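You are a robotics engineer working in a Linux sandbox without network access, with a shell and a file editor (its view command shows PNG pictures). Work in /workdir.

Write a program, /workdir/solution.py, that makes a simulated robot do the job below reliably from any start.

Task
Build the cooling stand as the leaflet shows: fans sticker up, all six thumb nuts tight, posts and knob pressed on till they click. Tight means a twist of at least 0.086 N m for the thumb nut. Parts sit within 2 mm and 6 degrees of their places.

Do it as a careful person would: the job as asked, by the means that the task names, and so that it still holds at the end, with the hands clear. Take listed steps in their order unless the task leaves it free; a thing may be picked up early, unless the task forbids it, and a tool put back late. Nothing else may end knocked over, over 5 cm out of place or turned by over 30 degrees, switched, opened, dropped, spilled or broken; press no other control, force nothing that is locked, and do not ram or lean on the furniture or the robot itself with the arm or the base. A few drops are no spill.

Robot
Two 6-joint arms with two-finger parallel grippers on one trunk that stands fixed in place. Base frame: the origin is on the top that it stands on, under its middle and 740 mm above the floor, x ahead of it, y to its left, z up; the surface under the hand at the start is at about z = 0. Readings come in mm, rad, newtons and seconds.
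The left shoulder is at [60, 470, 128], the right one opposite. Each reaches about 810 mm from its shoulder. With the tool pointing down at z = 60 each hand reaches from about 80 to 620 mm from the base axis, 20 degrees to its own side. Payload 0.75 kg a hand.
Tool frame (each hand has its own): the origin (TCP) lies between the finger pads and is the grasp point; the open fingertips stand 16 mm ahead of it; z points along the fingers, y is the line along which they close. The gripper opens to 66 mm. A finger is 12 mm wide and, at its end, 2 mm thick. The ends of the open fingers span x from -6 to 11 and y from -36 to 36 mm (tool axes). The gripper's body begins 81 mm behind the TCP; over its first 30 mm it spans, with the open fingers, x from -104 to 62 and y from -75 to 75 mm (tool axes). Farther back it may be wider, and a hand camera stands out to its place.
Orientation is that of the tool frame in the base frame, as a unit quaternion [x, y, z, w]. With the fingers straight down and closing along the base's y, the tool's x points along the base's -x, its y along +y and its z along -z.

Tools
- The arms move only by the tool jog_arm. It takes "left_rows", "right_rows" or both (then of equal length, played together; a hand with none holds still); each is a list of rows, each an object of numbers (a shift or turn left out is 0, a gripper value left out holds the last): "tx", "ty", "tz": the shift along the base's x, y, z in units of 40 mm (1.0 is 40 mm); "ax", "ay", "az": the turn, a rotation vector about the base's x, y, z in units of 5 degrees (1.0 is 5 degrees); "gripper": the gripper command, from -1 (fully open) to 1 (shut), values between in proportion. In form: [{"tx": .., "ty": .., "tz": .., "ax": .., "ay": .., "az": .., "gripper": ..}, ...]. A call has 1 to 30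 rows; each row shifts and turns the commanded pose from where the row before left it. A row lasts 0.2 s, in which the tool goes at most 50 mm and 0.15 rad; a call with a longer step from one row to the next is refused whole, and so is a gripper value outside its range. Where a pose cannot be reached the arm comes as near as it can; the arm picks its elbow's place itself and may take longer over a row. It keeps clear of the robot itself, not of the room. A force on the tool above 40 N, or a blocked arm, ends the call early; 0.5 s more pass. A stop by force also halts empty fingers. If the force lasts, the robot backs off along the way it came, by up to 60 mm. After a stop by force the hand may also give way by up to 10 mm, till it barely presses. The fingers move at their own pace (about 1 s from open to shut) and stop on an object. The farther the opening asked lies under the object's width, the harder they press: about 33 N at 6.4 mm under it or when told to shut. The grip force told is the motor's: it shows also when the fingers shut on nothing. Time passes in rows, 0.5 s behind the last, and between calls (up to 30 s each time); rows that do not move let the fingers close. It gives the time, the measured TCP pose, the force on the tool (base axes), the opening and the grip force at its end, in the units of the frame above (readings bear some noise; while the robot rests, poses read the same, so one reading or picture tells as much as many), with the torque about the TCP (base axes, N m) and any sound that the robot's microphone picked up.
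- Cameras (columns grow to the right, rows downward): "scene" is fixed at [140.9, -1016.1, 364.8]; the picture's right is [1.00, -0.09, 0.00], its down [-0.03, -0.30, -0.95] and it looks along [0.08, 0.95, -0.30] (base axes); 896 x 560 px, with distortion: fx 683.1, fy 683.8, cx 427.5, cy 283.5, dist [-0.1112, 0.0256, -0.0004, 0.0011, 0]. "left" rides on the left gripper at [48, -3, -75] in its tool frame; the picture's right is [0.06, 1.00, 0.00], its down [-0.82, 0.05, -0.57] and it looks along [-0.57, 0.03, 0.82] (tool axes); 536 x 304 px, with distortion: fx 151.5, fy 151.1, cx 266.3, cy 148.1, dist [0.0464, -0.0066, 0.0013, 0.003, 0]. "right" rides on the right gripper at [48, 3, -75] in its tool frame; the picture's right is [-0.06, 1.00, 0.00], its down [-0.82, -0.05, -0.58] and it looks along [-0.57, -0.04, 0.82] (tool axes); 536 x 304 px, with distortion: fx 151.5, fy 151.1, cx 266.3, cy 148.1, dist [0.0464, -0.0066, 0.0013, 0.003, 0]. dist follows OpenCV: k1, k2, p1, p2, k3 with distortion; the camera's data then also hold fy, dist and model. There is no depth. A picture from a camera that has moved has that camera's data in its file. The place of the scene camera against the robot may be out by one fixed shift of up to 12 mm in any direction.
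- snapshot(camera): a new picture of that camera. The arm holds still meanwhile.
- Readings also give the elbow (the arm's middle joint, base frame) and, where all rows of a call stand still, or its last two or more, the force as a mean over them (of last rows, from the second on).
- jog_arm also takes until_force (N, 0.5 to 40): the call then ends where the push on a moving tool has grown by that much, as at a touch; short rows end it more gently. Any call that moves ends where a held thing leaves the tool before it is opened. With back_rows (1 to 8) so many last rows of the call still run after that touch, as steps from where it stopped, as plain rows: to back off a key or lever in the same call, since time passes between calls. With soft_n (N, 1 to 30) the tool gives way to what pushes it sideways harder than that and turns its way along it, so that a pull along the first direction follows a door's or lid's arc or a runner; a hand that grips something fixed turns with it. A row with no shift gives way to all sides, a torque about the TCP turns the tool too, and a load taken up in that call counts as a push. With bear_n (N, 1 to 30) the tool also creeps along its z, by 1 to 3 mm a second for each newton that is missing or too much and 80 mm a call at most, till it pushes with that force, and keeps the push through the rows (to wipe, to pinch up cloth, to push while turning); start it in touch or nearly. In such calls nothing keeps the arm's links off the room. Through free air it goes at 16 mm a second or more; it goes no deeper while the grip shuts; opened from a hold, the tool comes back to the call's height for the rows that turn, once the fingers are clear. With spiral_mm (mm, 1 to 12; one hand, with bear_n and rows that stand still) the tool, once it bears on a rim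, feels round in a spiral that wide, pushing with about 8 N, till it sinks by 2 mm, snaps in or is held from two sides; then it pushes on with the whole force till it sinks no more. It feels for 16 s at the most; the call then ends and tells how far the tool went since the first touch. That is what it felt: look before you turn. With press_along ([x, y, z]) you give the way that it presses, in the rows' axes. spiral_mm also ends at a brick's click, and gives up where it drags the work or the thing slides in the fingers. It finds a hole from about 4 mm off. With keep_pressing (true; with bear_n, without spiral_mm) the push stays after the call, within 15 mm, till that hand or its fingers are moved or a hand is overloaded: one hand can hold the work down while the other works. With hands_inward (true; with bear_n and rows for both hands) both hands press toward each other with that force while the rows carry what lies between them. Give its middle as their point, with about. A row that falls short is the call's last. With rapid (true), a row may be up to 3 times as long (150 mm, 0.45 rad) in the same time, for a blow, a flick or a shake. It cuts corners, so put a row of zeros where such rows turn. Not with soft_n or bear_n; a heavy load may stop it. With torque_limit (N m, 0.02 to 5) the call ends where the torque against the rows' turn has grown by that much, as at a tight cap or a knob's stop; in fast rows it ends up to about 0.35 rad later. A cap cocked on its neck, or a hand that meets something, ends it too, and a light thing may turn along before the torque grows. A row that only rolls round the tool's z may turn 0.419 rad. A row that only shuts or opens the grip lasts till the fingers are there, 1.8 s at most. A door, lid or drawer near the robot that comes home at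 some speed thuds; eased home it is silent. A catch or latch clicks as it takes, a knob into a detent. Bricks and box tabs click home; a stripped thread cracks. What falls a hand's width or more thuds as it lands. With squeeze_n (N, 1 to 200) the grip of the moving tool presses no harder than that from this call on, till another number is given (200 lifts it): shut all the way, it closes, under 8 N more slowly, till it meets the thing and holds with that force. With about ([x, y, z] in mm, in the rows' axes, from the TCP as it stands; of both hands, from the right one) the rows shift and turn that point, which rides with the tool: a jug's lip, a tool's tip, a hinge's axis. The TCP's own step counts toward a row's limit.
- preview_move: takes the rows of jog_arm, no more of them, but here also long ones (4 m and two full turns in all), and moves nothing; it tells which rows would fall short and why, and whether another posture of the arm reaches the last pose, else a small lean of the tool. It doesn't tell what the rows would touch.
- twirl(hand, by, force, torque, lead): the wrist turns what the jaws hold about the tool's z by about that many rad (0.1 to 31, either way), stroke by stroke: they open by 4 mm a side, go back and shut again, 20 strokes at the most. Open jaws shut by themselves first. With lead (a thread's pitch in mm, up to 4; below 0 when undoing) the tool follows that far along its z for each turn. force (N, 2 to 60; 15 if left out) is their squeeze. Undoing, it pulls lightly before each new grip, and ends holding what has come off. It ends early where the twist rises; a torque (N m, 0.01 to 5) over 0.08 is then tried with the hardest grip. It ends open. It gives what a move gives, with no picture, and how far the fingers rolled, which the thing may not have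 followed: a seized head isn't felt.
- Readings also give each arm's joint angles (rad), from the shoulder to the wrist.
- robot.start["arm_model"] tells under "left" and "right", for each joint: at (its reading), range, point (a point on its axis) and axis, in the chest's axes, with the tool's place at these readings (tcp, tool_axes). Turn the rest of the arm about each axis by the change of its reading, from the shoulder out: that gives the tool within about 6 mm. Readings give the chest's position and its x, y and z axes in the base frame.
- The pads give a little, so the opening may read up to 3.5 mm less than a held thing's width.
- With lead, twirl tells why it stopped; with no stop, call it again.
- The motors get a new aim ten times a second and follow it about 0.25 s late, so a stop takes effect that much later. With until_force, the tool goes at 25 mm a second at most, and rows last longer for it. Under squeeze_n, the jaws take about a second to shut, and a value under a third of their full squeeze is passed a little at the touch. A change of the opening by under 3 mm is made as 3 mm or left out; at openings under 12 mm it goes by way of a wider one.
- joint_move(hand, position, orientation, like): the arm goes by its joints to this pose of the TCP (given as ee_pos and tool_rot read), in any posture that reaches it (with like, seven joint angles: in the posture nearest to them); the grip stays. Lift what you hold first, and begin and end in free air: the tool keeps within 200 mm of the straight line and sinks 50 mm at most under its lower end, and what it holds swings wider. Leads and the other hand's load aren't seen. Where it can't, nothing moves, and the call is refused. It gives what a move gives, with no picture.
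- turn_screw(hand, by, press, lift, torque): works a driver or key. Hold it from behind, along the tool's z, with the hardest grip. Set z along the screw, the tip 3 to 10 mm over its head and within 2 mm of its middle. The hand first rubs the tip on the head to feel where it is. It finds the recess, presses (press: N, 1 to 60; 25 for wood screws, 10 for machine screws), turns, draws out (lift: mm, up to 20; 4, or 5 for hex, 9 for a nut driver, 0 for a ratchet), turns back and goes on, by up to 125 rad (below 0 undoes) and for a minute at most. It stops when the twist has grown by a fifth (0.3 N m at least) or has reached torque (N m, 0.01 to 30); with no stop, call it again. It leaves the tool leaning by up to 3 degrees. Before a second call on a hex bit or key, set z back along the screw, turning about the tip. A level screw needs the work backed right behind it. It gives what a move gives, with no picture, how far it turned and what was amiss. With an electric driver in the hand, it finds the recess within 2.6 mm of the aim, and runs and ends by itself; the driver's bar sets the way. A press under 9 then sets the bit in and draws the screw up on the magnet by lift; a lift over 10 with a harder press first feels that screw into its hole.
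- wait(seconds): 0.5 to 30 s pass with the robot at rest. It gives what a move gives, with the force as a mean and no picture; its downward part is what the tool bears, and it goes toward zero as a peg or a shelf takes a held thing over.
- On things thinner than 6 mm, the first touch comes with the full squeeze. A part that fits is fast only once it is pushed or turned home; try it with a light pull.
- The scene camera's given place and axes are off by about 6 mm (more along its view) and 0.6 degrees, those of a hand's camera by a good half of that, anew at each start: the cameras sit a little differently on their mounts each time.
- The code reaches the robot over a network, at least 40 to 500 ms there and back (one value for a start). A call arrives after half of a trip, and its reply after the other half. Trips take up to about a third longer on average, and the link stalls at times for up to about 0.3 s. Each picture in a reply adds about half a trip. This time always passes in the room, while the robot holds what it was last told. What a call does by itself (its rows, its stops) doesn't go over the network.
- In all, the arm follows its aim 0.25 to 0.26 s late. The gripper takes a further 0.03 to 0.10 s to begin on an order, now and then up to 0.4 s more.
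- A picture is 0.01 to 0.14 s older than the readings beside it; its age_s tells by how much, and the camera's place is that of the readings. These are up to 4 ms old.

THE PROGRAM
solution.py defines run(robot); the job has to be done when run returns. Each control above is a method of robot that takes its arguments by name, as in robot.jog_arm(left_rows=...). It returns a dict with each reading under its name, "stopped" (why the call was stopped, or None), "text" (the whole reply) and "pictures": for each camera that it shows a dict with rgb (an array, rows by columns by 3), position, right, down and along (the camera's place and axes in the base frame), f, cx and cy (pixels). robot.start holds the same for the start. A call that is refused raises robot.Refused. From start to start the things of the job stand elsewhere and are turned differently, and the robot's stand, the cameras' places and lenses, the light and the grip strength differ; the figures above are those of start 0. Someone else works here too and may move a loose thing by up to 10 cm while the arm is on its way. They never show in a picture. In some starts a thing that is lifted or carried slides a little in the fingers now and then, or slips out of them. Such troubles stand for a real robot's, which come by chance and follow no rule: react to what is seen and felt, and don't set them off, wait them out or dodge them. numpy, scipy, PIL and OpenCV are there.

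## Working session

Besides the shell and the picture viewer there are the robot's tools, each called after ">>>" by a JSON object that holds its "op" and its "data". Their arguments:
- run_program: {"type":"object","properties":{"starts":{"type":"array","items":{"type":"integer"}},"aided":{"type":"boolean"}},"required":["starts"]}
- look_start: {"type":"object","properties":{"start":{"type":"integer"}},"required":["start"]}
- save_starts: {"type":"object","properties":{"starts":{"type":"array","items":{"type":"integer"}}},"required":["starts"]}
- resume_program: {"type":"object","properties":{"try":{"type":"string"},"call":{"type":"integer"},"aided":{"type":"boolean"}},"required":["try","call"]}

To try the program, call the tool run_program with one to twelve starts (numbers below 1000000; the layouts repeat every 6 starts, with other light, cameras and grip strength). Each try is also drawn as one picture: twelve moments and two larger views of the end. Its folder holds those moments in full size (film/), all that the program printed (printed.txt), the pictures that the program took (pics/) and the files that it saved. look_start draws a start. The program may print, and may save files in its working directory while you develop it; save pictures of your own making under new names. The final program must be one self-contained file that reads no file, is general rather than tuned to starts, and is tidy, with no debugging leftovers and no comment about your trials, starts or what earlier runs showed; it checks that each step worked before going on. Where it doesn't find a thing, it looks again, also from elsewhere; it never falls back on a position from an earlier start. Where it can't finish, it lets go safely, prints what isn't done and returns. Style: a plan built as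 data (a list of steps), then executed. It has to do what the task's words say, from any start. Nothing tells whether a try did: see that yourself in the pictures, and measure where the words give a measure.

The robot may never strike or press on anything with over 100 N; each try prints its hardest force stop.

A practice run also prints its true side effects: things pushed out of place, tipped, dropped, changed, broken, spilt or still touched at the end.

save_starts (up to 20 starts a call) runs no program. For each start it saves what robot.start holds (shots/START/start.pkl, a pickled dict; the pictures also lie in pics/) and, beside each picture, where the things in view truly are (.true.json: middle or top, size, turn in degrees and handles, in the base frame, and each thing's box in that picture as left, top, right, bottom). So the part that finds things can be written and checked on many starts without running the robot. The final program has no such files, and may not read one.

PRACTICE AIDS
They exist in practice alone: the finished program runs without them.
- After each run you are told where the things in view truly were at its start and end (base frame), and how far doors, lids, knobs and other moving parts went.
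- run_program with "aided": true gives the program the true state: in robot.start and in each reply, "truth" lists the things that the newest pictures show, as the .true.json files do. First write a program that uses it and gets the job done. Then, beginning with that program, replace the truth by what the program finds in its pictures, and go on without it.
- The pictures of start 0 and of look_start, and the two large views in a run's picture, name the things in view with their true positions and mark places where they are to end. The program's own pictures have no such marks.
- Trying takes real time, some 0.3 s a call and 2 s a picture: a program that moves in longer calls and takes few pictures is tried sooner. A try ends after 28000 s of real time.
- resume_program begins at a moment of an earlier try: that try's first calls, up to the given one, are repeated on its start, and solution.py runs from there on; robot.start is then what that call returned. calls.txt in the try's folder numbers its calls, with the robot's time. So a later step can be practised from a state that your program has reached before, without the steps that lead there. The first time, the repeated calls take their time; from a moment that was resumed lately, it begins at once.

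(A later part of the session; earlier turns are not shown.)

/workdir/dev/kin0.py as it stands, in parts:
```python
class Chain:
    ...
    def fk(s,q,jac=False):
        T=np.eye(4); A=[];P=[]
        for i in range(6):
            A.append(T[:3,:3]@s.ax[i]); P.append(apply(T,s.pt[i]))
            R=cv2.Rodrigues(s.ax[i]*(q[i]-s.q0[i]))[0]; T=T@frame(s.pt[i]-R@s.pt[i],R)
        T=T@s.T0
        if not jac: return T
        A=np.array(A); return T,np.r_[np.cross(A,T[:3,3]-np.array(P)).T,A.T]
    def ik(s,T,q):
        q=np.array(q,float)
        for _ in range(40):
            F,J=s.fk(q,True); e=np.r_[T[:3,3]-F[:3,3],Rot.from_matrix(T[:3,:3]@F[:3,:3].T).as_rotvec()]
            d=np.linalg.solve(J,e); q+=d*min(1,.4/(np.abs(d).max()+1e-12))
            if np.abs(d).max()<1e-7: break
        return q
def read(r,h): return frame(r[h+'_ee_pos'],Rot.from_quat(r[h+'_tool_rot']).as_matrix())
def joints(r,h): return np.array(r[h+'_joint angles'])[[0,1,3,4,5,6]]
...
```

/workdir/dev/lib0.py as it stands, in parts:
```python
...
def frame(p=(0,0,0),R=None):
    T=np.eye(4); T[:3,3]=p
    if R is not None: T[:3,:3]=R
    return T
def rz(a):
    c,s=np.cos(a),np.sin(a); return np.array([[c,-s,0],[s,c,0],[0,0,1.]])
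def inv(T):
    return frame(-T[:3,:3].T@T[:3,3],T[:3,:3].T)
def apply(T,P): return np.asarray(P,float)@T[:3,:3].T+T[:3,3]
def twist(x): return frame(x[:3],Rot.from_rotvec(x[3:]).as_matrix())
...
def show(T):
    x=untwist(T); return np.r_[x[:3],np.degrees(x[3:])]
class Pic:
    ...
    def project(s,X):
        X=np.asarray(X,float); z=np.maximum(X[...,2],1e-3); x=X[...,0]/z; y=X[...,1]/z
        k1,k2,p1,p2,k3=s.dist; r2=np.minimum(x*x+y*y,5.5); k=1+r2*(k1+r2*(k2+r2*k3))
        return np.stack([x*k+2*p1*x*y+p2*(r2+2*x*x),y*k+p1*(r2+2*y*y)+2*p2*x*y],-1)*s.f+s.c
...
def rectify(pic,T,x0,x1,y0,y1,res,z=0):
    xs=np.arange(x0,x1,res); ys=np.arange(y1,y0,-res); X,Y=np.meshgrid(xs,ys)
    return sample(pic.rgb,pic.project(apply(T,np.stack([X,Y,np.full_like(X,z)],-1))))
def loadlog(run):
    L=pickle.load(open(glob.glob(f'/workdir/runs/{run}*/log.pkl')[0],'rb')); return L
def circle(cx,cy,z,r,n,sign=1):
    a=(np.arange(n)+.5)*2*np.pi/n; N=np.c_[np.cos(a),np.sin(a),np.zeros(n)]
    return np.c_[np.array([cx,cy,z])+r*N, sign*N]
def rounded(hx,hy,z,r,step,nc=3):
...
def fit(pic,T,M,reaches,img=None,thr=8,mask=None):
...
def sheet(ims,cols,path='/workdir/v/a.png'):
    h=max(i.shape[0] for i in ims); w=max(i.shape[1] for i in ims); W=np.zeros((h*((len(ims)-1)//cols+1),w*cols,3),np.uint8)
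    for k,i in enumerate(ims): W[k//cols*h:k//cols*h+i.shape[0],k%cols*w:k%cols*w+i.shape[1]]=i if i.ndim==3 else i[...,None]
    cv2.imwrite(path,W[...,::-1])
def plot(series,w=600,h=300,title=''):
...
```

View /workdir/v/a.png

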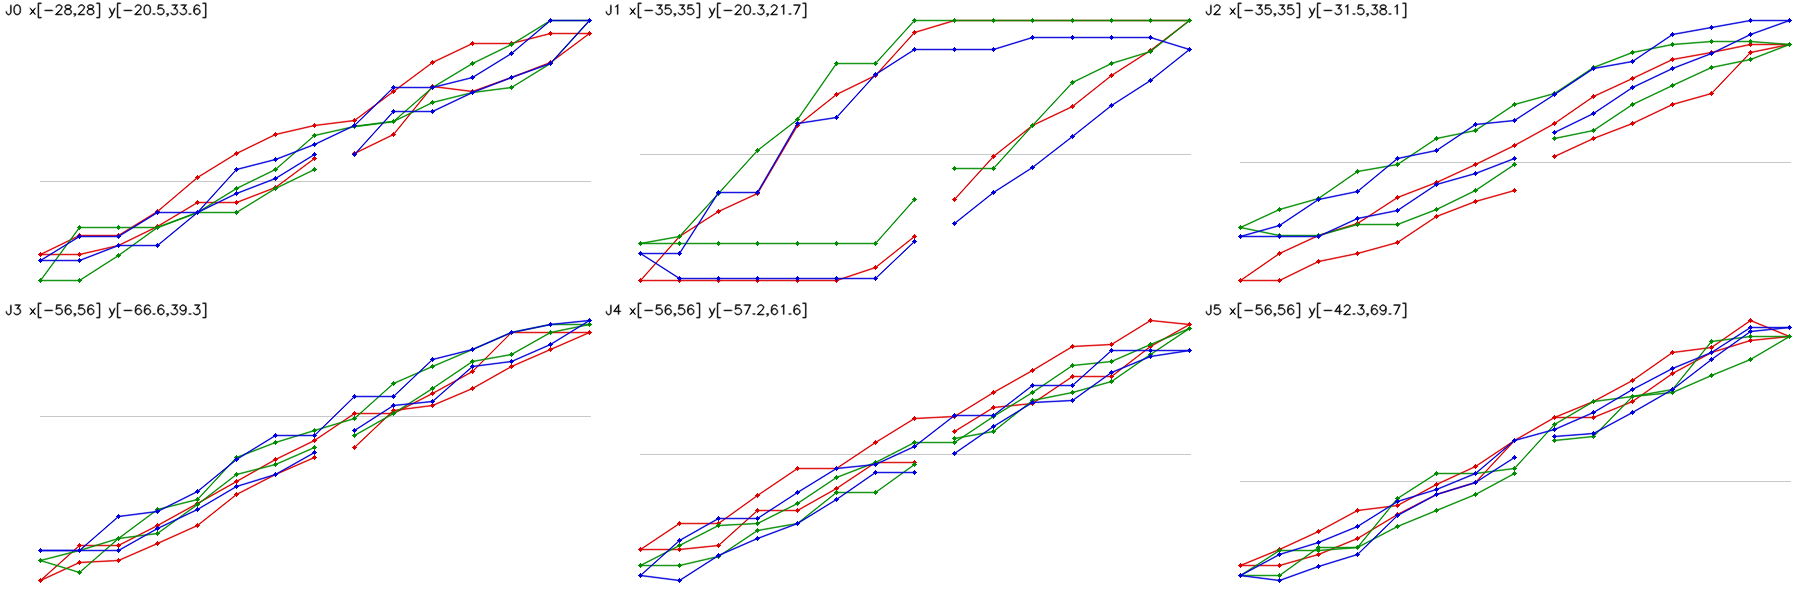

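```bash
cd /workdir/dev; cat > a5.py <<'E'
from lib0 import *
exec(open('kin0.py').read())
np.set_printoptions(precision=1,suppress=True,linewidth=220)
L=loadlog(f'005_start0'); ch=Chain(L[0][2]['arm_model']['right'],np.array([0,0,128.]))
for j in (0,1,5):
    D=[(x['qc']['right'],r) for n,k,r,x in L[1:] if n=='jog_arm' and x['tag']==('step',j)]
    for qc,r in D[:22]:
        q=joints(r,'right'); tau=-ch.fk(q,True)[1].T@np.r_[np.array(r['right_wrist_force'])/1e3,r['right_moment']]
        print(j,(qc[j]-D[-1][0][j]).round(3),'e',(qc-q)*1e3,'tau',tau*100,r['right_ee_pos'],r['t'])
print(D[0][1]['text'])
E
python3 a5.py
```

```text
0 0.004 e [-1.7 13.3  0.5 10.6 -7.6 -8.7] tau [ 31.5 104.6  73.7   9.7 -15.9   0. ] [264.2, -207.0, 114.5] 7.4
0 0.008 e [ -1.7  13.3   0.5  10.6  -7.6 -12.7] tau [ 25.9 133.7  70.7   7.2 -42.4   2.1] [263.3, -206.2, 114.5] 8.2
0 0.012 e [ -7.7  13.3   0.5  17.6  -7.6 -17.7] tau [ -0.2  96.9 108.2   7.   14.5   2.1] [261.7, -205.1, 113.9] 9.2
0 0.016 e [ -2.7  11.3   0.5  14.6  -7.6 -10.7] tau [ 34.1 102.5  69.9  29.5 -22.1   2.2] [261.2, -204.8, 113.8] 10.0
0 0.02 e [ -1.7  11.3  -1.5  14.6  -7.6 -10.7] tau [ 69.8 128.4 201.7  60.2  45.1   7.3] [260.3, -204.2, 113.6] 10.9
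0 0.024 e [ -0.7  11.3  -1.5  14.6  -7.6 -12.7] tau [ 51.5 133.5 207.5  45.5  41.7   7.3] [259.5, -203.8, 113.7] 11.6
0 0.028 e [ -2.7  11.3  -1.5  12.6  -7.6 -10.7] tau [ 10.4  92.3  -2.6  19.1 -61.6   3.1] [257.8, -202.7, 113.4] 12.5
0 0.024 e [ -6.7  11.3  -1.5  10.6  -7.6 -10.7] tau [  39.5   -0.7 -120.    33.4  -59.3    1.8] [257.7, -202.7, 113.3] 13.2
0 0.02 e [ -8.7  11.3  -1.5  12.6  -7.6 -13.7] tau [-22.2  58.1  49.9 -21.5 -21.4  -2.7] [258.1, -203.0, 113.3] 14.1
0 0.016 e [-12.7  11.3  -1.5  14.6  -7.6 -13.7] tau [ -8.3  86.   71.5 -17.9 -21.2  -2.7] [258.2, -203.1, 113.2] 14.9
0 0.012 e [-12.7  11.3  -1.5  14.6  -7.6 -13.7] tau [-26.9  88.2  79.8 -28.5 -21.2  -6.6] [259.4, -203.8, 113.1] 15.7
0 0.008 e [-10.7  11.3  -1.5  10.6  -7.6 -13.7] tau [ -32.3  -26.3 -307.8   -5.8 -160.7    6.7] [261.1, -205.4, 112.9] 16.5
0 0.004 e [-8.7  9.3 -1.5 10.6 -7.6 -8.7] tau [ -39.9   -4.8 -243.4  -14.3 -133.2    1.7] [262.2, -206.1, 112.9] 17.4
0 0.0 e [-11.7   9.3  -1.5  12.6  -7.6 -13.7] tau [ -5.   42.3 -45.3 -12.8 -74.   -5.7] [262.7, -206.5, 112.9] 18.1
0 -0.004 e [-13.7   9.3  -1.5  12.6  -7.6 -13.7] tau [-10.2  34.3 -90.1 -19.8 -98.6  -5.8] [263.5, -206.8, 112.9] 19.0
0 -0.008 e [-13.7   9.3  -1.5  14.6  -7.6 -13.7] tau [ -37.7    5.7 -134.5  -33.4 -109.9   -1.7] [264.7, -207.6, 112.9] 19.7
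0 -0.012 e [-12.7   9.3  -1.5  14.6  -7.6 -13.7] tau [ -31.6   -0.3 -217.6  -37.  -163.3   -7.7] [265.9, -208.9, 112.9] 20.6
0 -0.016 e [ -9.7   9.3  -1.5  12.6  -7.6 -13.7] tau [ -60.   -22.  -272.2  -25.4 -139.5    1.6] [267.7, -209.9, 112.8] 21.3
0 -0.02 e [-8.7  9.3  0.5 12.6 -7.6 -8.7] tau [ -36.8  -27.5 -256.9  -11.4 -132.7    3.7] [269.0, -210.9, 112.7] 22.2
0 -0.024 e [-12.7   7.3   0.5  12.6  -7.6 -13.7] tau [-36.3  69.   26.4 -26.4 -43.5   0.3] [269.2, -211.1, 112.7] 23.0
0 -0.028 e [-12.7   7.3  -1.5  14.6  -7.6 -13.7] tau [-22.6  34.9 -80.2 -28.3 -95.1  -7.7] [269.9, -211.6, 112.7] 23.8
0 -0.024 e [ -8.7   7.3   0.5  14.6  -7.6 -13.7] tau [ 18.1  36.4 -29.8  -2.1 -63.9  -2.7] [270.2, -211.8, 112.6] 24.6
1 0.005 e [ -4.7  12.3  -1.5  12.6  -5.6 -10.7] tau [-38.1 146.8 184.4  -9.8   5.8   0.4] [264.8, -207.6, 112.2] 30.3
1 0.01 e [-4.7 10.3 -1.5 12.6 -5.6 -8.7] tau [ 11.6  51.1 -96.8   2.9 -89.1  -2. ] [264.7, -207.4, 110.2] 31.0
1 0.015 e [-4.7 10.3 -1.5 12.6 -5.6 -8.7] tau [ -7.7  68.3 -53.  -10.8 -70.1   0. ] [264.8, -207.4, 108.6] 31.8
1 0.02 e [-4.7 12.3 -1.5 12.6 -5.6 -8.7] tau [   1.4   33.  -121.3   -8.3  -94.9   -5. ] [264.6, -207.6, 106.9] 32.6
1 0.025 e [-4.7 12.3 -1.5 12.6 -5.6 -8.7] tau [ 26.7 103.5  16.1  16.5 -44.1   2. ] [264.5, -207.8, 105.7] 33.4
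1 0.03 e [-4.7 13.3 -1.5 12.6 -5.6 -8.7] tau [ 56.1  95.5   1.6  28.7 -49.8   0. ] [264.4, -207.8, 104.2] 34.1
1 0.035 e [-4.7 13.3 -1.5 12.6 -5.6 -8.7] tau [ 30.4 117.1  81.8  13.3 -20.6  -0.8] [264.3, -207.9, 102.6] 34.9
1 0.03 e [-5.7  8.3 -1.5 12.6 -7.6 -8.7] tau [  41.9  -26.2 -237.1   17.9 -107.1    0.7] [264.0, -208.0, 102.3] 35.6
1 0.025 e [-5.7  3.3 -1.5 12.6 -7.6 -8.7] tau [   6.9  -62.  -208.2  -12.8  -72.1   -0.9] [264.2, -208.1, 102.3] 36.4
1 0.02 e [-5.7 -1.7 -1.5 12.6 -7.6 -8.7] tau [-22.6   2.3  50.4  -6.3  24.4   0.9] [264.1, -208.1, 102.3] 37.2
1 0.015 e [-5.7 -6.7 -1.5 12.6 -9.6 -8.7] tau [ 17.5 -77.7 -77.7  13.8 -17.7   2. ] [263.9, -208.4, 102.4] 37.9
1 0.01 e [ -5.7 -11.7  -1.5  12.6  -3.6  -8.7] tau [ 39.2 -90.6  13.   18.   56.6   1.2] [264.5, -207.6, 102.4] 38.7
1 0.005 e [ -5.7 -16.7  -1.5  14.6  -3.6  -8.7] tau [ 23.8 -97.  157.8   9.7 177.3  -2.2] [264.5, -207.5, 102.5] 39.4
1 0.0 e [ -5.7 -19.7  -1.5  12.6  -7.6  -8.7] tau [  -6.6 -142.8  102.3   11.1  147.3    2.6] [263.8, -208.0, 103.1] 40.2
1 -0.005 e [ -5.7 -17.7  -1.5  14.6  -7.6  -8.7] tau [  54.9 -145.3  110.2   19.4  125.5   -1.3] [264.2, -207.9, 105.3] 41.0
1 -0.01 e [ -5.7 -19.7   0.5  14.6  -7.6 -10.7] tau [  26.2 -167.5    1.1   10.2  124.6    0.6] [264.1, -207.9, 106.6] 41.7
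1 -0.015 e [ -5.7 -19.7   0.5  12.6  -9.6 -10.7] tau [ -26.4 -177.4    3.     0.4  134.5    2.4] [263.8, -207.6, 108.4] 42.5
1 -0.02 e [ -7.7 -13.7   0.5  14.6  -9.6 -10.7] tau [ 23.1 -70.4 233.7   2.7 196.3  -2. ] [264.4, -207.6, 111.5] 43.2
1 -0.025 e [ -7.7 -15.7  -1.5  14.6  -9.6 -10.7] tau [ -5.2 -68.6 234.9  12.6 180.1   3.2] [264.1, -207.5, 113.1] 44.0
1 -0.03 e [ -7.7 -16.7  -1.5  12.6 -10.6  -8.7] tau [-36.6 -59.1 237.6  -5.2 174.7   1.2] [263.7, -207.5, 114.4] 44.9
1 -0.035 e [ -7.7 -14.7  -1.5  14.6 -10.6  -8.7] tau [  21.7 -121.6  131.3    1.2  119.5   -2.6] [264.1, -207.7, 116.2] 45.6
1 -0.03 e [-7.7 -9.7 -1.5 14.6 -9.6 -8.7] tau [ -0.5 -94.1 105.4  -6.6 122.6  -5. ] [264.2, -207.6, 116.4] 46.4
5 0.008 e [ -9.7   2.3   0.5  17.6  -7.6 -19.7] tau [  25.9  -43.4 -131.4    3.1  -28.3   -2.6] [264.3, -207.1, 110.7] 119.6
5 0.016 e [ -9.7   2.3   0.5  17.6  -7.6 -11.7] tau [ 30.8  11.4 126.5  29.8  69.4   7.1] [264.3, -207.2, 110.7] 120.3
5 0.024 e [ -9.7   2.3   0.5  17.6  -7.6 -10.7] tau [ 25.3  65.  212.3  27.3  73.9   7.5] [264.2, -207.1, 110.6] 121.2
5 0.032 e [ -9.7   2.3   0.5  17.6  -7.6 -14.7] tau [ 16.7  59.9 202.3  17.4  65.8   3.6] [264.2, -207.1, 110.6] 121.9
5 0.04 e [ -9.7   2.3  -1.5  17.6  -5.6 -15.7] tau [ 44.6  69.2 230.4  35.5  80.2   4.6] [264.2, -207.0, 110.5] 122.8
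5 0.048 e [ -9.7   2.3  -1.5  17.6  -5.6 -12.7] tau [  3.7  51.2 125.   11.6  18.3   4.6] [264.2, -207.1, 110.4] 123.6
5 0.056 e [-7.7  2.3 -1.5 12.6 -5.6 -6.7] tau [ -18.5  -24.4 -137.7   -6.1  -57.1    3.7] [263.8, -206.7, 110.4] 124.4
5 0.048 e [ -9.7   2.3  -1.5  16.6  -5.6 -21.7] tau [   8.2  -46.6 -192.9   -6.1  -69.6   -2.5] [264.1, -207.0, 110.5] 125.2
5 0.04 e [ -9.7   2.3  -1.5  16.6  -5.6 -17.7] tau [-26.   49.1 130.5  -9.1  26.8  -0.5] [264.1, -206.9, 110.5] 126.0
5 0.032 e [ -9.7   2.3  -1.5  16.6  -7.6 -23.7] tau [  56.4  -84.1 -283.3   16.2 -106.5   -4.5] [264.2, -207.2, 110.5] 126.8
5 0.024 e [ -9.7   2.3   0.5  16.6  -9.6 -19.7] tau [ -20.1  -65.  -234.3   -6.8 -114.1    1.9] [263.9, -207.3, 110.6] 127.7
5 0.016 e [ -9.7   2.3   0.5  16.6  -9.6 -18.7] tau [ -19.9  -25.3 -123.3   -7.6  -96.8   -2.6] [264.0, -207.3, 110.7] 128.4
5 0.008 e [ -9.7   2.3   0.5  16.6  -9.6 -19.7] tau [-15.7  42.  123.4  -3.1  25.7  -1.5] [264.1, -207.2, 110.7] 129.3
5 0.0 e [ -9.7   2.3   0.5  16.6  -7.6 -17.7] tau [-29.7  24.8  18.3 -15.9 -32.9  -2.5] [264.1, -207.2, 110.6] 130.0
5 -0.008 e [ -9.7   2.3   0.5  16.6  -7.6 -14.7] tau [-16.9  22.    5.4  -3.9 -41.8  -2.5] [264.1, -207.2, 110.6] 130.9
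5 -0.016 e [ -9.7   2.3   0.5  16.6  -7.6 -14.7] tau [-29.6  17.1  22.  -12.1 -30.7  -3.4] [264.2, -207.2, 110.6] 131.7
5 -0.024 e [ -9.7   2.3   0.5  16.6  -7.6 -13.7] tau [-22.7 -73.8 -79.7  -8.5 -23.6  -0.8] [264.2, -207.2, 110.6] 132.5
5 -0.032 e [ -9.7   2.3   0.5  16.6  -7.6 -19.7] tau [-49.9 -44.6 -74.6 -18.8 -26.8   2. ] [264.3, -207.1, 110.7] 133.3
5 -0.04 e [ -9.7   2.3   0.5  16.6  -7.6 -18.7] tau [-49.2  22.6  25.  -17.5 -26.6   1.5] [264.4, -207.1, 110.7] 134.1
5 -0.048 e [ -7.7   2.3   0.5  16.6  -7.6 -18.7] tau [-39.2  47.1 130.1 -18.2  25.9  -1.4] [264.4, -207.1, 110.6] 134.9
5 -0.056 e [ -7.7   2.3   0.5  16.6  -5.6 -19.7] tau [-26.6  71.4 151.1  -2.1  30.3   2.5] [264.5, -207.0, 110.6] 135.8
5 -0.048 e [ -7.7   2.3   0.5  16.6  -5.6 -11.7] tau [-19.7  41.5 112.   -6.4  15.7  -1.4] [264.5, -207.1, 110.5] 136.6
t: 119.6
left_ee_pos: [331.4, 331.1, 257.6]
left_tool_rot: [-0.002, 1.0, -0.005, 0.0]
left_wrist_force: [1.1, 0.1, -0.1]
left_moment: [0.01, 0.01, -0.01]
left_gripper_width: 66.0
left_grip_force: 0.1
left_joint angles: [0.466, -0.18, 0.0, 1.672, 0.01, 1.646, 0.469]
left_elbow: [64.1, 468.0, 434.1]
right_ee_pos: [264.3, -207.1, 110.7]
right_tool_rot: [0.005, 1.0, -0.007, 0.005]
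right_wrist_force: [-1.5, -3.1, -2.3]
right_moment: [0.36, -0.17, -0.02]
right_gripper_width: 66.0
right_grip_force: 0.0
right_joint angles: [0.92, -0.005, 0.0, 1.979, -0.017, 1.173, 0.937]
right_elbow: [95.0, -424.1, 428.0]
right joints allow a turn about the tool's z of: [2.094, -3.84]
chest position: [0.0, -0.2, 128.1]
chest axes: [[1.0, 0.0, 0.0], [0.0, 1.0, 0.0], [0.0, 0.0, 1.0]]
```

```bash
cd /workdir/dev; cat > a6.py <<'E'
from lib0 import *
import sys
exec(open('kin0.py').read())
def model(g):
    return np.vstack([rounded(145,70,0,g[3],6,5)]+[circle(g[4]+i*g[0],g[1],0,g[2],36,-1) for i in (-1,0,1)])
M=model([75.5,15,23,10.5,.28])
for s,(x,y,yaw) in {0:(274,-206,-85),1:(258,-204,-87),4:(248,-216,-105)}.items():
    L=loadlog(f'005_start{s}'); B=frame((x,y,26),rz(np.radians(yaw))); C=None; out=[]
    for n,k,r,x in L[1:]:
        if n!='snapshot': last=r; continue
        p=Pic(r['pictures']['right']); T=inv(p.T)@B; best=None
        sm=cv2.GaussianBlur(cv2.morphologyEx(p.gray,cv2.MORPH_OPEN,np.ones((3,3))),(0,0),1)
        if C is not None: T=C@T
        for dx,dy in [(0,0)]+([(a,b) for a in (-20,0,20) for b in (-20,0,20)] if C is None else []):
            T1,info=fit(p,T@frame((dx,dy,0)),M,[16,12,8,6,4,3,2] if C is None else [10,8,6,4,3,2],sm,4)
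            if best is None or info['w'].sum()>best[1]['w'].sum(): best=(T1,info)
        T,info=fit(p,best[0],M,[2,1.5,1.5])
        if C is None: C=T@inv(inv(p.T)@B)
        out.append(dict(T=T,cam=p.T,r=last,tag=x['tag'],qc=x['qc']['right'],w=info['w'].sum(),H=info['H'],rgb=p.rgb,info=info))
    print(s,[int(o['w']) for o in out])
    pickle.dump((out,B,L[0][2]),open(f'cal{s}.pkl','wb'))
E
time python3 a6.py
cat > a7.py <<'E'
from lib0 import *
exec(open('kin0.py').read())
P=[]
for s in (0,1,4):
    out,B,st=pickle.load(open(f'cal{s}.pkl','rb')); ch=Chain(st['arm_model']['right'],np.array([0,0,128.]))
    X=inv(read(st,'right'))@Pic(st['pictures']['right']).T
    print(np.std([show(inv(X)@inv(read(o['r'],'right'))@o['cam']) for o in out],axis=0))
    for j in (0,3,4,5):
        O=[o for o in out if o['tag']==('step',j)]
        qr=np.array([ch.ik(o['cam']@inv(X),joints(o['r'],'right')) for o in O])
        qv=np.array([ch.ik(B@inv(o['T'])@inv(X),joints(o['r'],'right')) for o in O])
        d=(qv-qr)*1e3; d-=d.mean(0)
        P.append(plot([(np.arange(len(O)),d[:,i]) for i in range(6)],450,250,f's{s} J{j}'))
sheet(P,4)
E
python3 a7.py
```

```text
0 [152, 154, 149, 149, 148, 147, 150, 158, 161, 158, 159, 156, 159, 154, 146, 150, 147, 146, 142, 149, 147, 155, 154, 158, 162, 155, 152, 150, 158, 156, 155, 145, 152, 154, 154, 152, 151, 154, 160, 157, 151, 150, 154, 151, 153, 157, 152, 154, 155, 151, 150, 149, 152, 148, 143, 154, 119, 157, 130, 164, 91, 155, 173, 182, 196, 180, 151, 177, 132, 175, 141, 80, 164, 137, 186, 197, 192, 126, 167, 167, 114, 150, 100, 143, 125, 54, 137, 186, 198, 153, 190, 166, 189, 171, 189, 159]
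1 [152, 150, 152, 154, 154, 152, 152, 148, 148, 151, 147, 151, 149, 151, 155, 153, 160, 156, 151, 152, 153, 146, 142, 148, 143, 146, 147, 153, 156, 157, 157, 161, 157, 152, 155, 141, 148, 148, 148, 150, 146, 150, 153, 153, 153, 155, 153, 152, 148, 150, 144, 142, 143, 140, 144, 149, 102, 147, 79, 147, 187, 140, 185, 152, 180, 134, 152, 181, 176, 154, 139, 76, 155, 134, 54, 166, 213, 96, 161, 168, 122, 149, 71, 163, 109, 128, 113, 168, 153, 130, 163, 149, 162, 124, 167, 151]
4 [162, 166, 166, 167, 167, 168, 162, 163, 158, 154, 152, 153, 159, 162, 163, 165, 164, 165, 166, 165, 163, 157, 155, 152, 152, 152, 157, 159, 161, 161, 161, 159, 157, 164, 163, 160, 160, 157, 158, 157, 159, 162, 159, 160, 159, 159, 162, 160, 163, 159, 160, 160, 161, 161, 161, 161, 105, 134, 113, 155, 24, 137, 193, 59, 181, 148, 150, 69, 156, 156, 127, 85, 160, 118, 185, 202, 194, 109, 172, 166, 101, 172, 94, 86, 105, 124, 121, 187, 179, 165, 86, 173, 175, 145, 178, 162]
[0.312 0.299 0.207 0.063 0.064 0.064]
[0.356 0.328 0.26  0.073 0.081 0.083]
[0.373 0.401 0.316 0.083 0.075 0.102]
real	0m10.970s
user	0m10.893s
sys	0m0.264s
```

View /workdir/v/a.png

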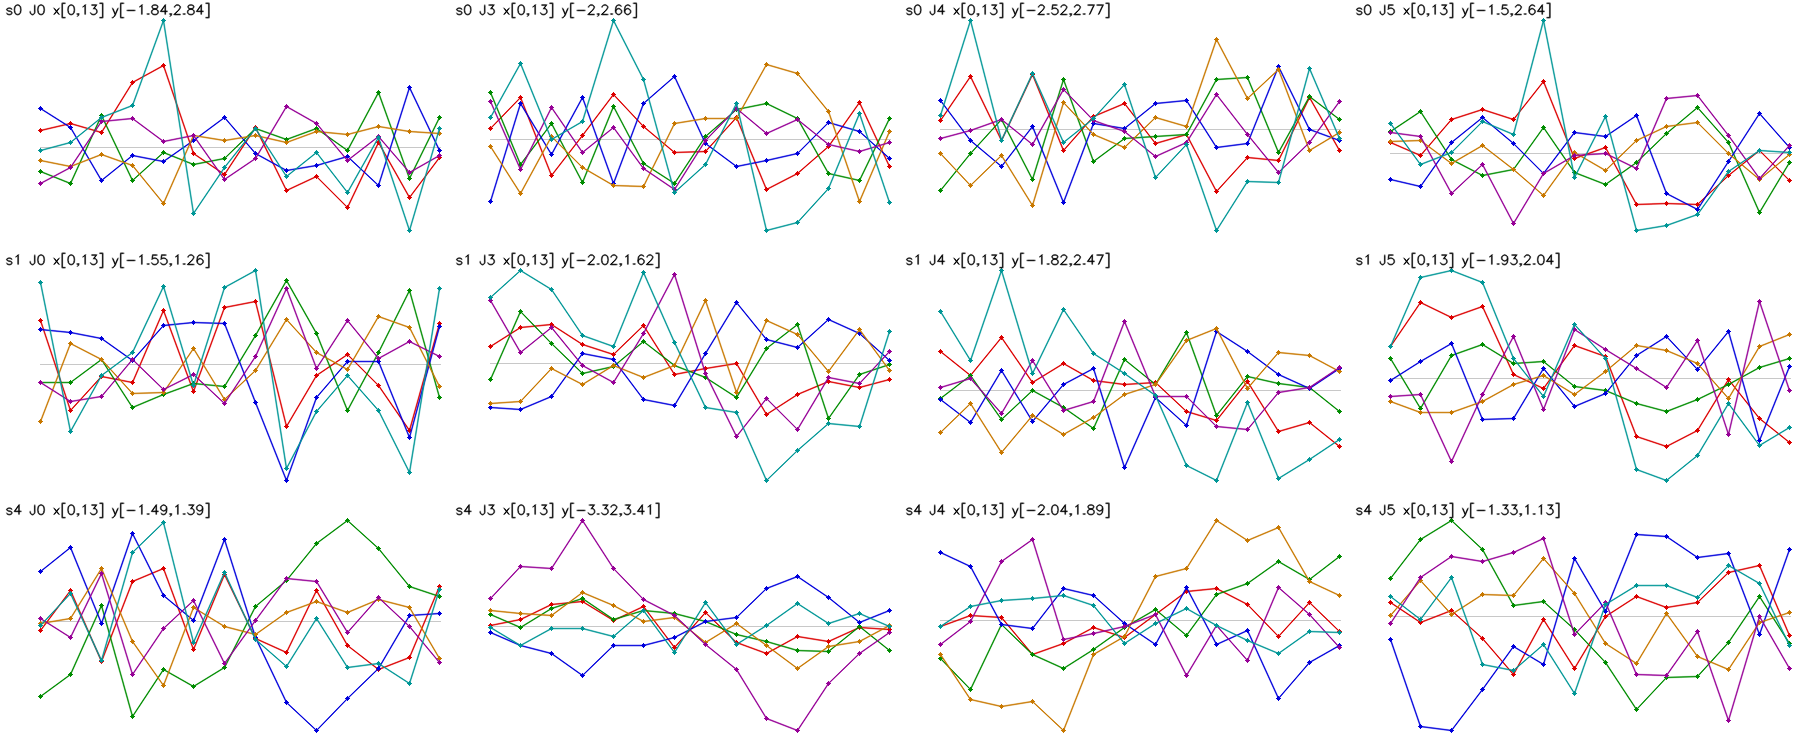

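```bash
cd /workdir/dev; cat > a8.py <<'E'
from lib0 import *
from scipy.optimize import least_squares
exec(open('kin0.py').read())
def grav(ch,q):
    T=np.eye(4); A=[];P=[]
    for i in range(6):
        A.append(T[:3,:3]@ch.ax[i]); P.append(apply(T,ch.pt[i]))
        R=cv2.Rodrigues(ch.ax[i]*(q[i]-ch.q0[i]))[0]; T=T@frame(ch.pt[i]-R@ch.pt[i],R)
    T=T@ch.T0
    m=[(1,(P[1]+P[2])/2,.8),(2,P[2]+(P[4]-P[2])*.5,.75),(4,(P[4]+P[5])/2,.2),(5,apply(T,[-10,0,-80]),.6)]
    return np.array([sum(w*np.cross(c-P[j],[0,0,-9.81])@A[j]/1e3 for k,c,w in m if k>=j) for j in range(6)])
for s in (0,1,4):
    out,B,st=pickle.load(open(f'cal{s}.pkl','rb')); ch=Chain(st['arm_model']['right'],np.array([0,0,128.]))
    X=inv(read(st,'right'))@Pic(st['pictures']['right']).T
    O=[o for i,o in enumerate(out) if o['w']>115 and (o['tag']==('cal',) or i%8==0)]
    for src in ('cam','ee'):
      Q=np.array([ch.ik(o['cam']@inv(X) if src=='cam' else read(o['r'],'right'),joints(o['r'],'right')) for o in O])
      G=np.array([grav(ch,q) for q in Q])
      for mode in (0,1,2):
        def res(x):
            r=[]; Bx=B@twist(np.r_[x[12:15],0,0,0] if mode<2 else np.r_[x[12:15],x[22:24],0])
            for q,g,o in zip(Q,G,O):
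                C=ch.fk(q+x[:6]+(x[15:21]*g if mode else 0))@twist(x[6:12])@X
                E=inv(C@inv(X))@Bx@inv(o['T'])@inv(X)
                r.append(show(E))
            return np.r_[(np.array(r)/[.3,.3,.3,.1,.1,.1]).ravel(),x[:6]/.1,x[6:9]/3,x[9:12]/.02,x[12:15]/20,x[15:]/.03]
        f=least_squares(res,np.zeros(24),x_scale=np.r_[[.01]*6,[1]*3,[.01]*3,[1]*3,[.01]*9],loss='soft_l1'); x=f.x
        r=f.fun[:6*len(O)].reshape(-1,6)*[.3,.3,.3,.1,.1,.1]
        print(s,src,mode,'rms',r.std(0))
        if src=='ee' and mode: print('    dq',np.degrees(x[:6]),'X',x[6:9],np.degrees(x[9:12]),'B',x[12:15],np.degrees(x[22:24]),'c',x[15:21]*1e3)
E
time python3 a8.py
```

```text
0 cam 0 rms [0.808 0.828 0.512 0.254 0.3   0.087]
0 cam 1 rms [0.78  0.787 0.466 0.259 0.288 0.086]
0 cam 2 rms [0.713 0.753 0.383 0.236 0.218 0.076]
0 ee 0 rms [0.879 0.89  0.604 0.263 0.31  0.082]
0 ee 1 rms [0.85  0.832 0.565 0.267 0.288 0.082]
    dq [-1.475  0.045  0.943  4.463 -0.655 -5.779] X [  4.462  -1.966 -11.433] [-0.357 -0.009 -0.158] B [-5.55   3.387  5.421] [0. 0.] c [  0.     -0.477  -5.518 -18.451  -9.118  -9.031]
0 ee 2 rms [0.792 0.767 0.475 0.235 0.231 0.075]
    dq [-1.402  1.348  1.044  4.244 -0.826 -5.668] X [ 4.352 -1.876 -9.92 ] [-0.225 -0.01  -0.157] B [-2.958  1.8   -5.241] [-0.805 -1.249] c [ 0.    -0.315 -5.056 -8.532 -4.748 -6.668]
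1 cam 0 rms [0.607 0.589 0.59  0.172 0.216 0.063]
1 cam 1 rms [0.615 0.602 0.581 0.167 0.195 0.064]
1 cam 2 rms [0.618 0.576 0.527 0.164 0.174 0.065]
1 ee 0 rms [0.782 0.83  0.676 0.198 0.245 0.11 ]
1 ee 1 rms [0.791 0.844 0.643 0.18  0.215 0.113]
    dq [ 0.159 -0.387  1.162 -1.884  2.255 -1.857] X [ 4.723 -0.745 -7.533] [ 0.1    0.219 -0.067] B [ 2.856 -6.324  8.222] [0. 0.] c [  0.      0.401  -5.552 -14.323  -8.949   7.908]
1 ee 2 rms [0.77  0.797 0.611 0.176 0.188 0.106]
    dq [ 0.188  0.488  1.44  -1.916  2.22  -1.822] X [ 4.626 -0.721 -6.494] [ 0.151  0.225 -0.066] B [ 4.526 -7.668  1.433] [-0.632 -0.825] c [ 0.     0.61  -6.513 -4.654 -4.534  9.603]
4 cam 0 rms [0.708 0.816 0.562 0.245 0.271 0.104]
4 cam 1 rms [0.701 0.793 0.542 0.246 0.241 0.093]
4 cam 2 rms [0.643 0.742 0.433 0.178 0.206 0.063]
4 ee 0 rms [0.986 1.148 0.789 0.278 0.312 0.165]
4 ee 1 rms [1.017 1.126 0.69  0.274 0.27  0.161]
    dq [-0.802 -0.08   1.024  5.053  2.821 -0.392] X [ 2.645 -0.905 -1.414] [-0.039 -0.079 -0.015] B [ -4.103 -13.429   7.123] [0. 0.] c [  0.      0.225  -7.156 -31.405 -16.577 -11.43 ]
4 ee 2 rms [0.909 0.999 0.609 0.208 0.257 0.137]
    dq [-0.773  1.616  0.999  4.661  2.806 -0.26 ] X [ 2.688 -1.017 -0.755] [ 0.103 -0.151 -0.009] B [ -0.674 -12.943  -2.84 ] [-0.24  -1.773] c [ -0.      0.241  -7.247 -16.483 -12.611 -13.089]
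real	0m51.960s
user	0m51.894s
sys	0m0.120s
```

```bash
cd /workdir/dev; cat > a9.py <<'E'
from lib0 import *
import copy
def model(g):
    return np.vstack([rounded(145,g[5],0,g[3],6,5)]+[circle(g[4]+i*g[0]+(g[6] if i==0 else 0),g[1],g[7],g[2],36,-1) for i in (-1,0,1)])
for s in (0,1,4):
    out,B,st=pickle.load(open(f'cal{s}.pkl','rb')); p0=Pic(st['pictures']['right'])
    O=[o for i,o in enumerate(out) if o['w']>115 and (o['tag']==('cal',) or i%8==0)]
    for free in (0,1):
        x=np.r_[75.5,15,23,10.5,.28,70,0,0, 0, p0.f,p0.c,p0.dist[:4]]; Ts=[o['T'].copy() for o in O]; nx=len(x) if free else 9
        def res(x,T,i):
            p=copy.copy(p0); p.f=x[9:11]; p.c=x[11:13]; p.dist=np.r_[x[13:17],0]
            return ((i['q']-p.project(apply(T,model(x)[:,:3])))*i['n']).sum(1)-x[8]
        for it in range(6):
            H=np.eye(nx)*1e-6;b=np.zeros(nx); keep=[]; rr=[]
            for T,o in zip(Ts,O):
                i=o['info']; r=res(x,T,i); w=i['ok']/(1+(r/.3)**2)**2; rr.append(r[i['ok']])
                Jx=np.stack([(r-res(x+np.eye(len(x))[k]*1e-5,T,i))/1e-5 for k in range(nx)],1)
                Jt=np.stack([(r-res(x,T@twist(e*1e-5),i))/1e-5 for e in np.eye(6)],1)
                A=np.linalg.inv(Jt.T@(Jt*w[:,None])); C=Jt.T@(Jx*w[:,None]); g=Jt.T@(w*r)
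                H+=Jx.T@(Jx*w[:,None])-C.T@A@C; b+=Jx.T@(w*r)-C.T@A@g; keep.append((A,C,g))
            d=np.linalg.solve(H,b); x[:nx]+=d
            Ts=[T@twist(A@(g-C@d)) for T,(A,C,g) in zip(Ts,keep)]
        print(s,free,np.median(np.abs(np.concatenate(rr))).round(4),x[:9],x[9:13],x[13:]*1e3)
E
time python3 a9.py
```

```text
0 0 0.065 [75.223 14.752 23.085 10.155  0.255 69.772  0.018  0.818  0.104] [151.5 151.1 266.3 148.1] [46.4 -6.6  1.3  3. ]
0 1 0.0641 [75.219 14.76  23.078 10.123  0.247 69.789  0.016  0.793  0.097] [151.58  151.219 266.066 147.782] [46.004 -6.611  0.977  2.874]
1 0 0.0645 [75.228 15.04  23.093 10.212  0.107 69.726  0.019  0.808  0.225] [151.5 151.1 266.3 148.1] [46.4 -6.6  1.3  3. ]
1 1 0.0612 [75.219 15.061 23.094 10.146  0.07  69.748  0.013  0.786  0.223] [151.41  150.954 265.743 148.077] [46.003 -6.754  1.393  2.595]
4 0 0.0661 [75.171 14.948 23.083  9.947  0.197 69.777  0.036  0.917  0.123] [151.5 151.1 266.3 148.1] [46.4 -6.6  1.3  3. ]
4 1 0.0643 [75.18  14.935 23.085  9.975  0.137 69.74   0.012  0.915  0.126] [151.626 151.203 265.557 148.316] [46.305 -6.757  1.65   2.382]
real	0m10.275s
user	0m10.160s
sys	0m0.142s
```

```bash
cd /workdir/dev; cat > a10.py <<'E'
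from lib0 import *
O0=rounded(145,70,0,10,6,5); V=np.vstack([circle(i*75,15,0,23,36,-1) for i in (-1,0,1)])
def model(g,T,kind):
    cam=inv(T)[:3,3]; N=O0[:,3:]; rho=g[0]; P=O0[:,:3].copy()
    C=P-rho*N-[0,0,rho]; a=((C-cam)*N).sum(1); h=cam[2]; l=np.hypot(a,h)
    if kind==0: P=C+rho*(h/l)[:,None]*N+rho*(a/l)[:,None]*[0,0,1]
    else: P=np.where((a>h)[:,None],P-rho*N,P-[0,0,rho])
    P=P+g[5]*N
    v=V[:,:3]+[g[1],g[2],0]-g[3]*V[:,3:]; v[:,0]+=np.repeat([-1,0,1],36)*g[6]
    return np.r_[P,v],np.r_[a/h,np.ones(len(V))]
R={}
for s in (0,1,4):
    out,B,st=pickle.load(open(f'cal{s}.pkl','rb')); p=Pic(st['pictures']['right'])
    O=[o for i,o in enumerate(out) if o['w']>115 and (o['tag']==('cal',) or i%8==0)]
    for kind,nx in ((0,5),(1,5),(0,7)):
        x=np.r_[1,0,0,0,0,0,0.]; Ts=[o['T'].copy() for o in O]
        def res(x,T,i): return ((i['q']-p.project(apply(T,model(x,T,kind)[0])))*i['n']).sum(1)-x[4]
        for it in range(6):
            H=np.eye(nx)*1e-6;b=np.zeros(nx); keep=[]; rr=[]; aa=[]
            for T,o in zip(Ts,O):
                i=o['info']; r=res(x,T,i); a=model(x,T,kind)[1]; ok=i['ok']&(a>0); w=ok/(1+(r/.3)**2)**2; rr.append(r[ok]); k=i['ok']&(np.abs(r)<1)&(np.arange(len(r))<len(O0)); aa.append(np.c_[a,r][k])
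                Jx=np.stack([(r-res(x+np.eye(len(x))[k]*1e-5,T,i))/1e-5 for k in range(nx)],1)
                Jt=np.stack([(r-res(x,T@twist(e*1e-5),i))/1e-5 for e in np.eye(6)],1)
                A=np.linalg.inv(Jt.T@(Jt*w[:,None])); C=Jt.T@(Jx*w[:,None]); g=Jt.T@(w*r)
                H+=Jx.T@(Jx*w[:,None])-C.T@A@C; b+=Jx.T@(w*r)-C.T@A@g; keep.append((A,C,g))
            d=np.linalg.solve(H,b); x[:nx]+=d
            Ts=[T@twist(A@(g-C@d)) for T,(A,C,g) in zip(Ts,keep)]
        aa=np.vstack(aa)
        print(s,kind,np.median(np.abs(np.concatenate(rr))).round(4),x,np.array([np.median(aa[(aa[:,0]>l)&(aa[:,0]<l+.2),1]) for l in np.arange(-.4,1.4,.2)]))
        if (kind,nx)==(0,5): R[s]=[(Pic(dict(st['pictures']['right'],rgb=o['rgb'])),T) for o,T in zip(O,Ts)]
pickle.dump(R,open('a10.pkl','wb'))
ims=[]
for z in (0,10,36):
    A=[]
    for s in R:
        for p,T in R[s]:
            r=rectify(p,T,-150,150,-75,75,.2,z).astype(np.float32); r[r.sum(2)==0]=np.nan
            A.append((r/np.nanpercentile(r[::5,::5],80)).mean(2).astype(np.float16))
    m=np.nanpercentile(np.array(A[::2]).astype(np.float32),65,axis=0) if 0 else np.nanmedian(np.array(A[::2]),axis=0)
    ims.append(np.clip(np.nan_to_num(m)*200,0,255).astype(np.uint8))
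sheet(ims[:2],1)
E
time python3 a10.py 2>&1 | grep -v -i warn
```

```text
  return _methods._mean(a, axis=axis, dtype=dtype,
  ret = ret.dtype.type(ret / rcount)
0 0 0.0689 [ 2.082  0.248 -0.436 -0.06   0.034  0.     0.   ] [-0.327 -0.276 -0.016 -0.014 -0.002  0.001  0.03  -0.003 -0.001]
0 1 0.0734 [ 1.294  0.24  -0.446 -0.1   -0.004  0.     0.   ] [-0.167 -0.189 -0.014 -0.029 -0.014  0.007  0.044  0.01   0.005]
0 0 0.0652 [ 1.56   0.252 -0.313  0.025  0.099 -0.242  0.045] [-0.279 -0.251  0.004  0.008  0.001 -0.004  0.022 -0.015 -0.024]
1 0 0.0702 [ 1.965  0.078 -0.125 -0.104  0.109  0.     0.   ] [-0.598 -0.033 -0.039 -0.01  -0.002 -0.003  0.04   0.018  0.017]
1 1 0.0744 [ 1.185  0.089 -0.128 -0.153  0.062  0.     0.   ] [-0.218  0.059 -0.034 -0.027 -0.015 -0.007  0.053  0.031  0.021]
1 0 0.064 [ 1.427  0.1   -0.042  0.008  0.211 -0.37   0.004] [-0.244  0.091  0.002  0.004 -0.005 -0.003  0.022 -0.01  -0.016]
4 0 0.0694 [ 1.939  0.236 -0.137 -0.068  0.029  0.     0.   ] [   nan -0.118 -0.042 -0.002  0.003 -0.005  0.025  0.012 -0.077]
4 1 0.0747 [ 1.176  0.249 -0.165 -0.124 -0.026  0.     0.   ] [   nan  0.033 -0.033 -0.024 -0.008 -0.017  0.056  0.031 -0.04 ]
4 0 0.0659 [ 1.535  0.205 -0.08   0.027  0.115 -0.26   0.016] [   nan -0.063 -0.005  0.016  0.001 -0.008  0.011 -0.007 -0.085]
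real	0m58.199s
user	0m54.297s
sys	0m5.544s
```

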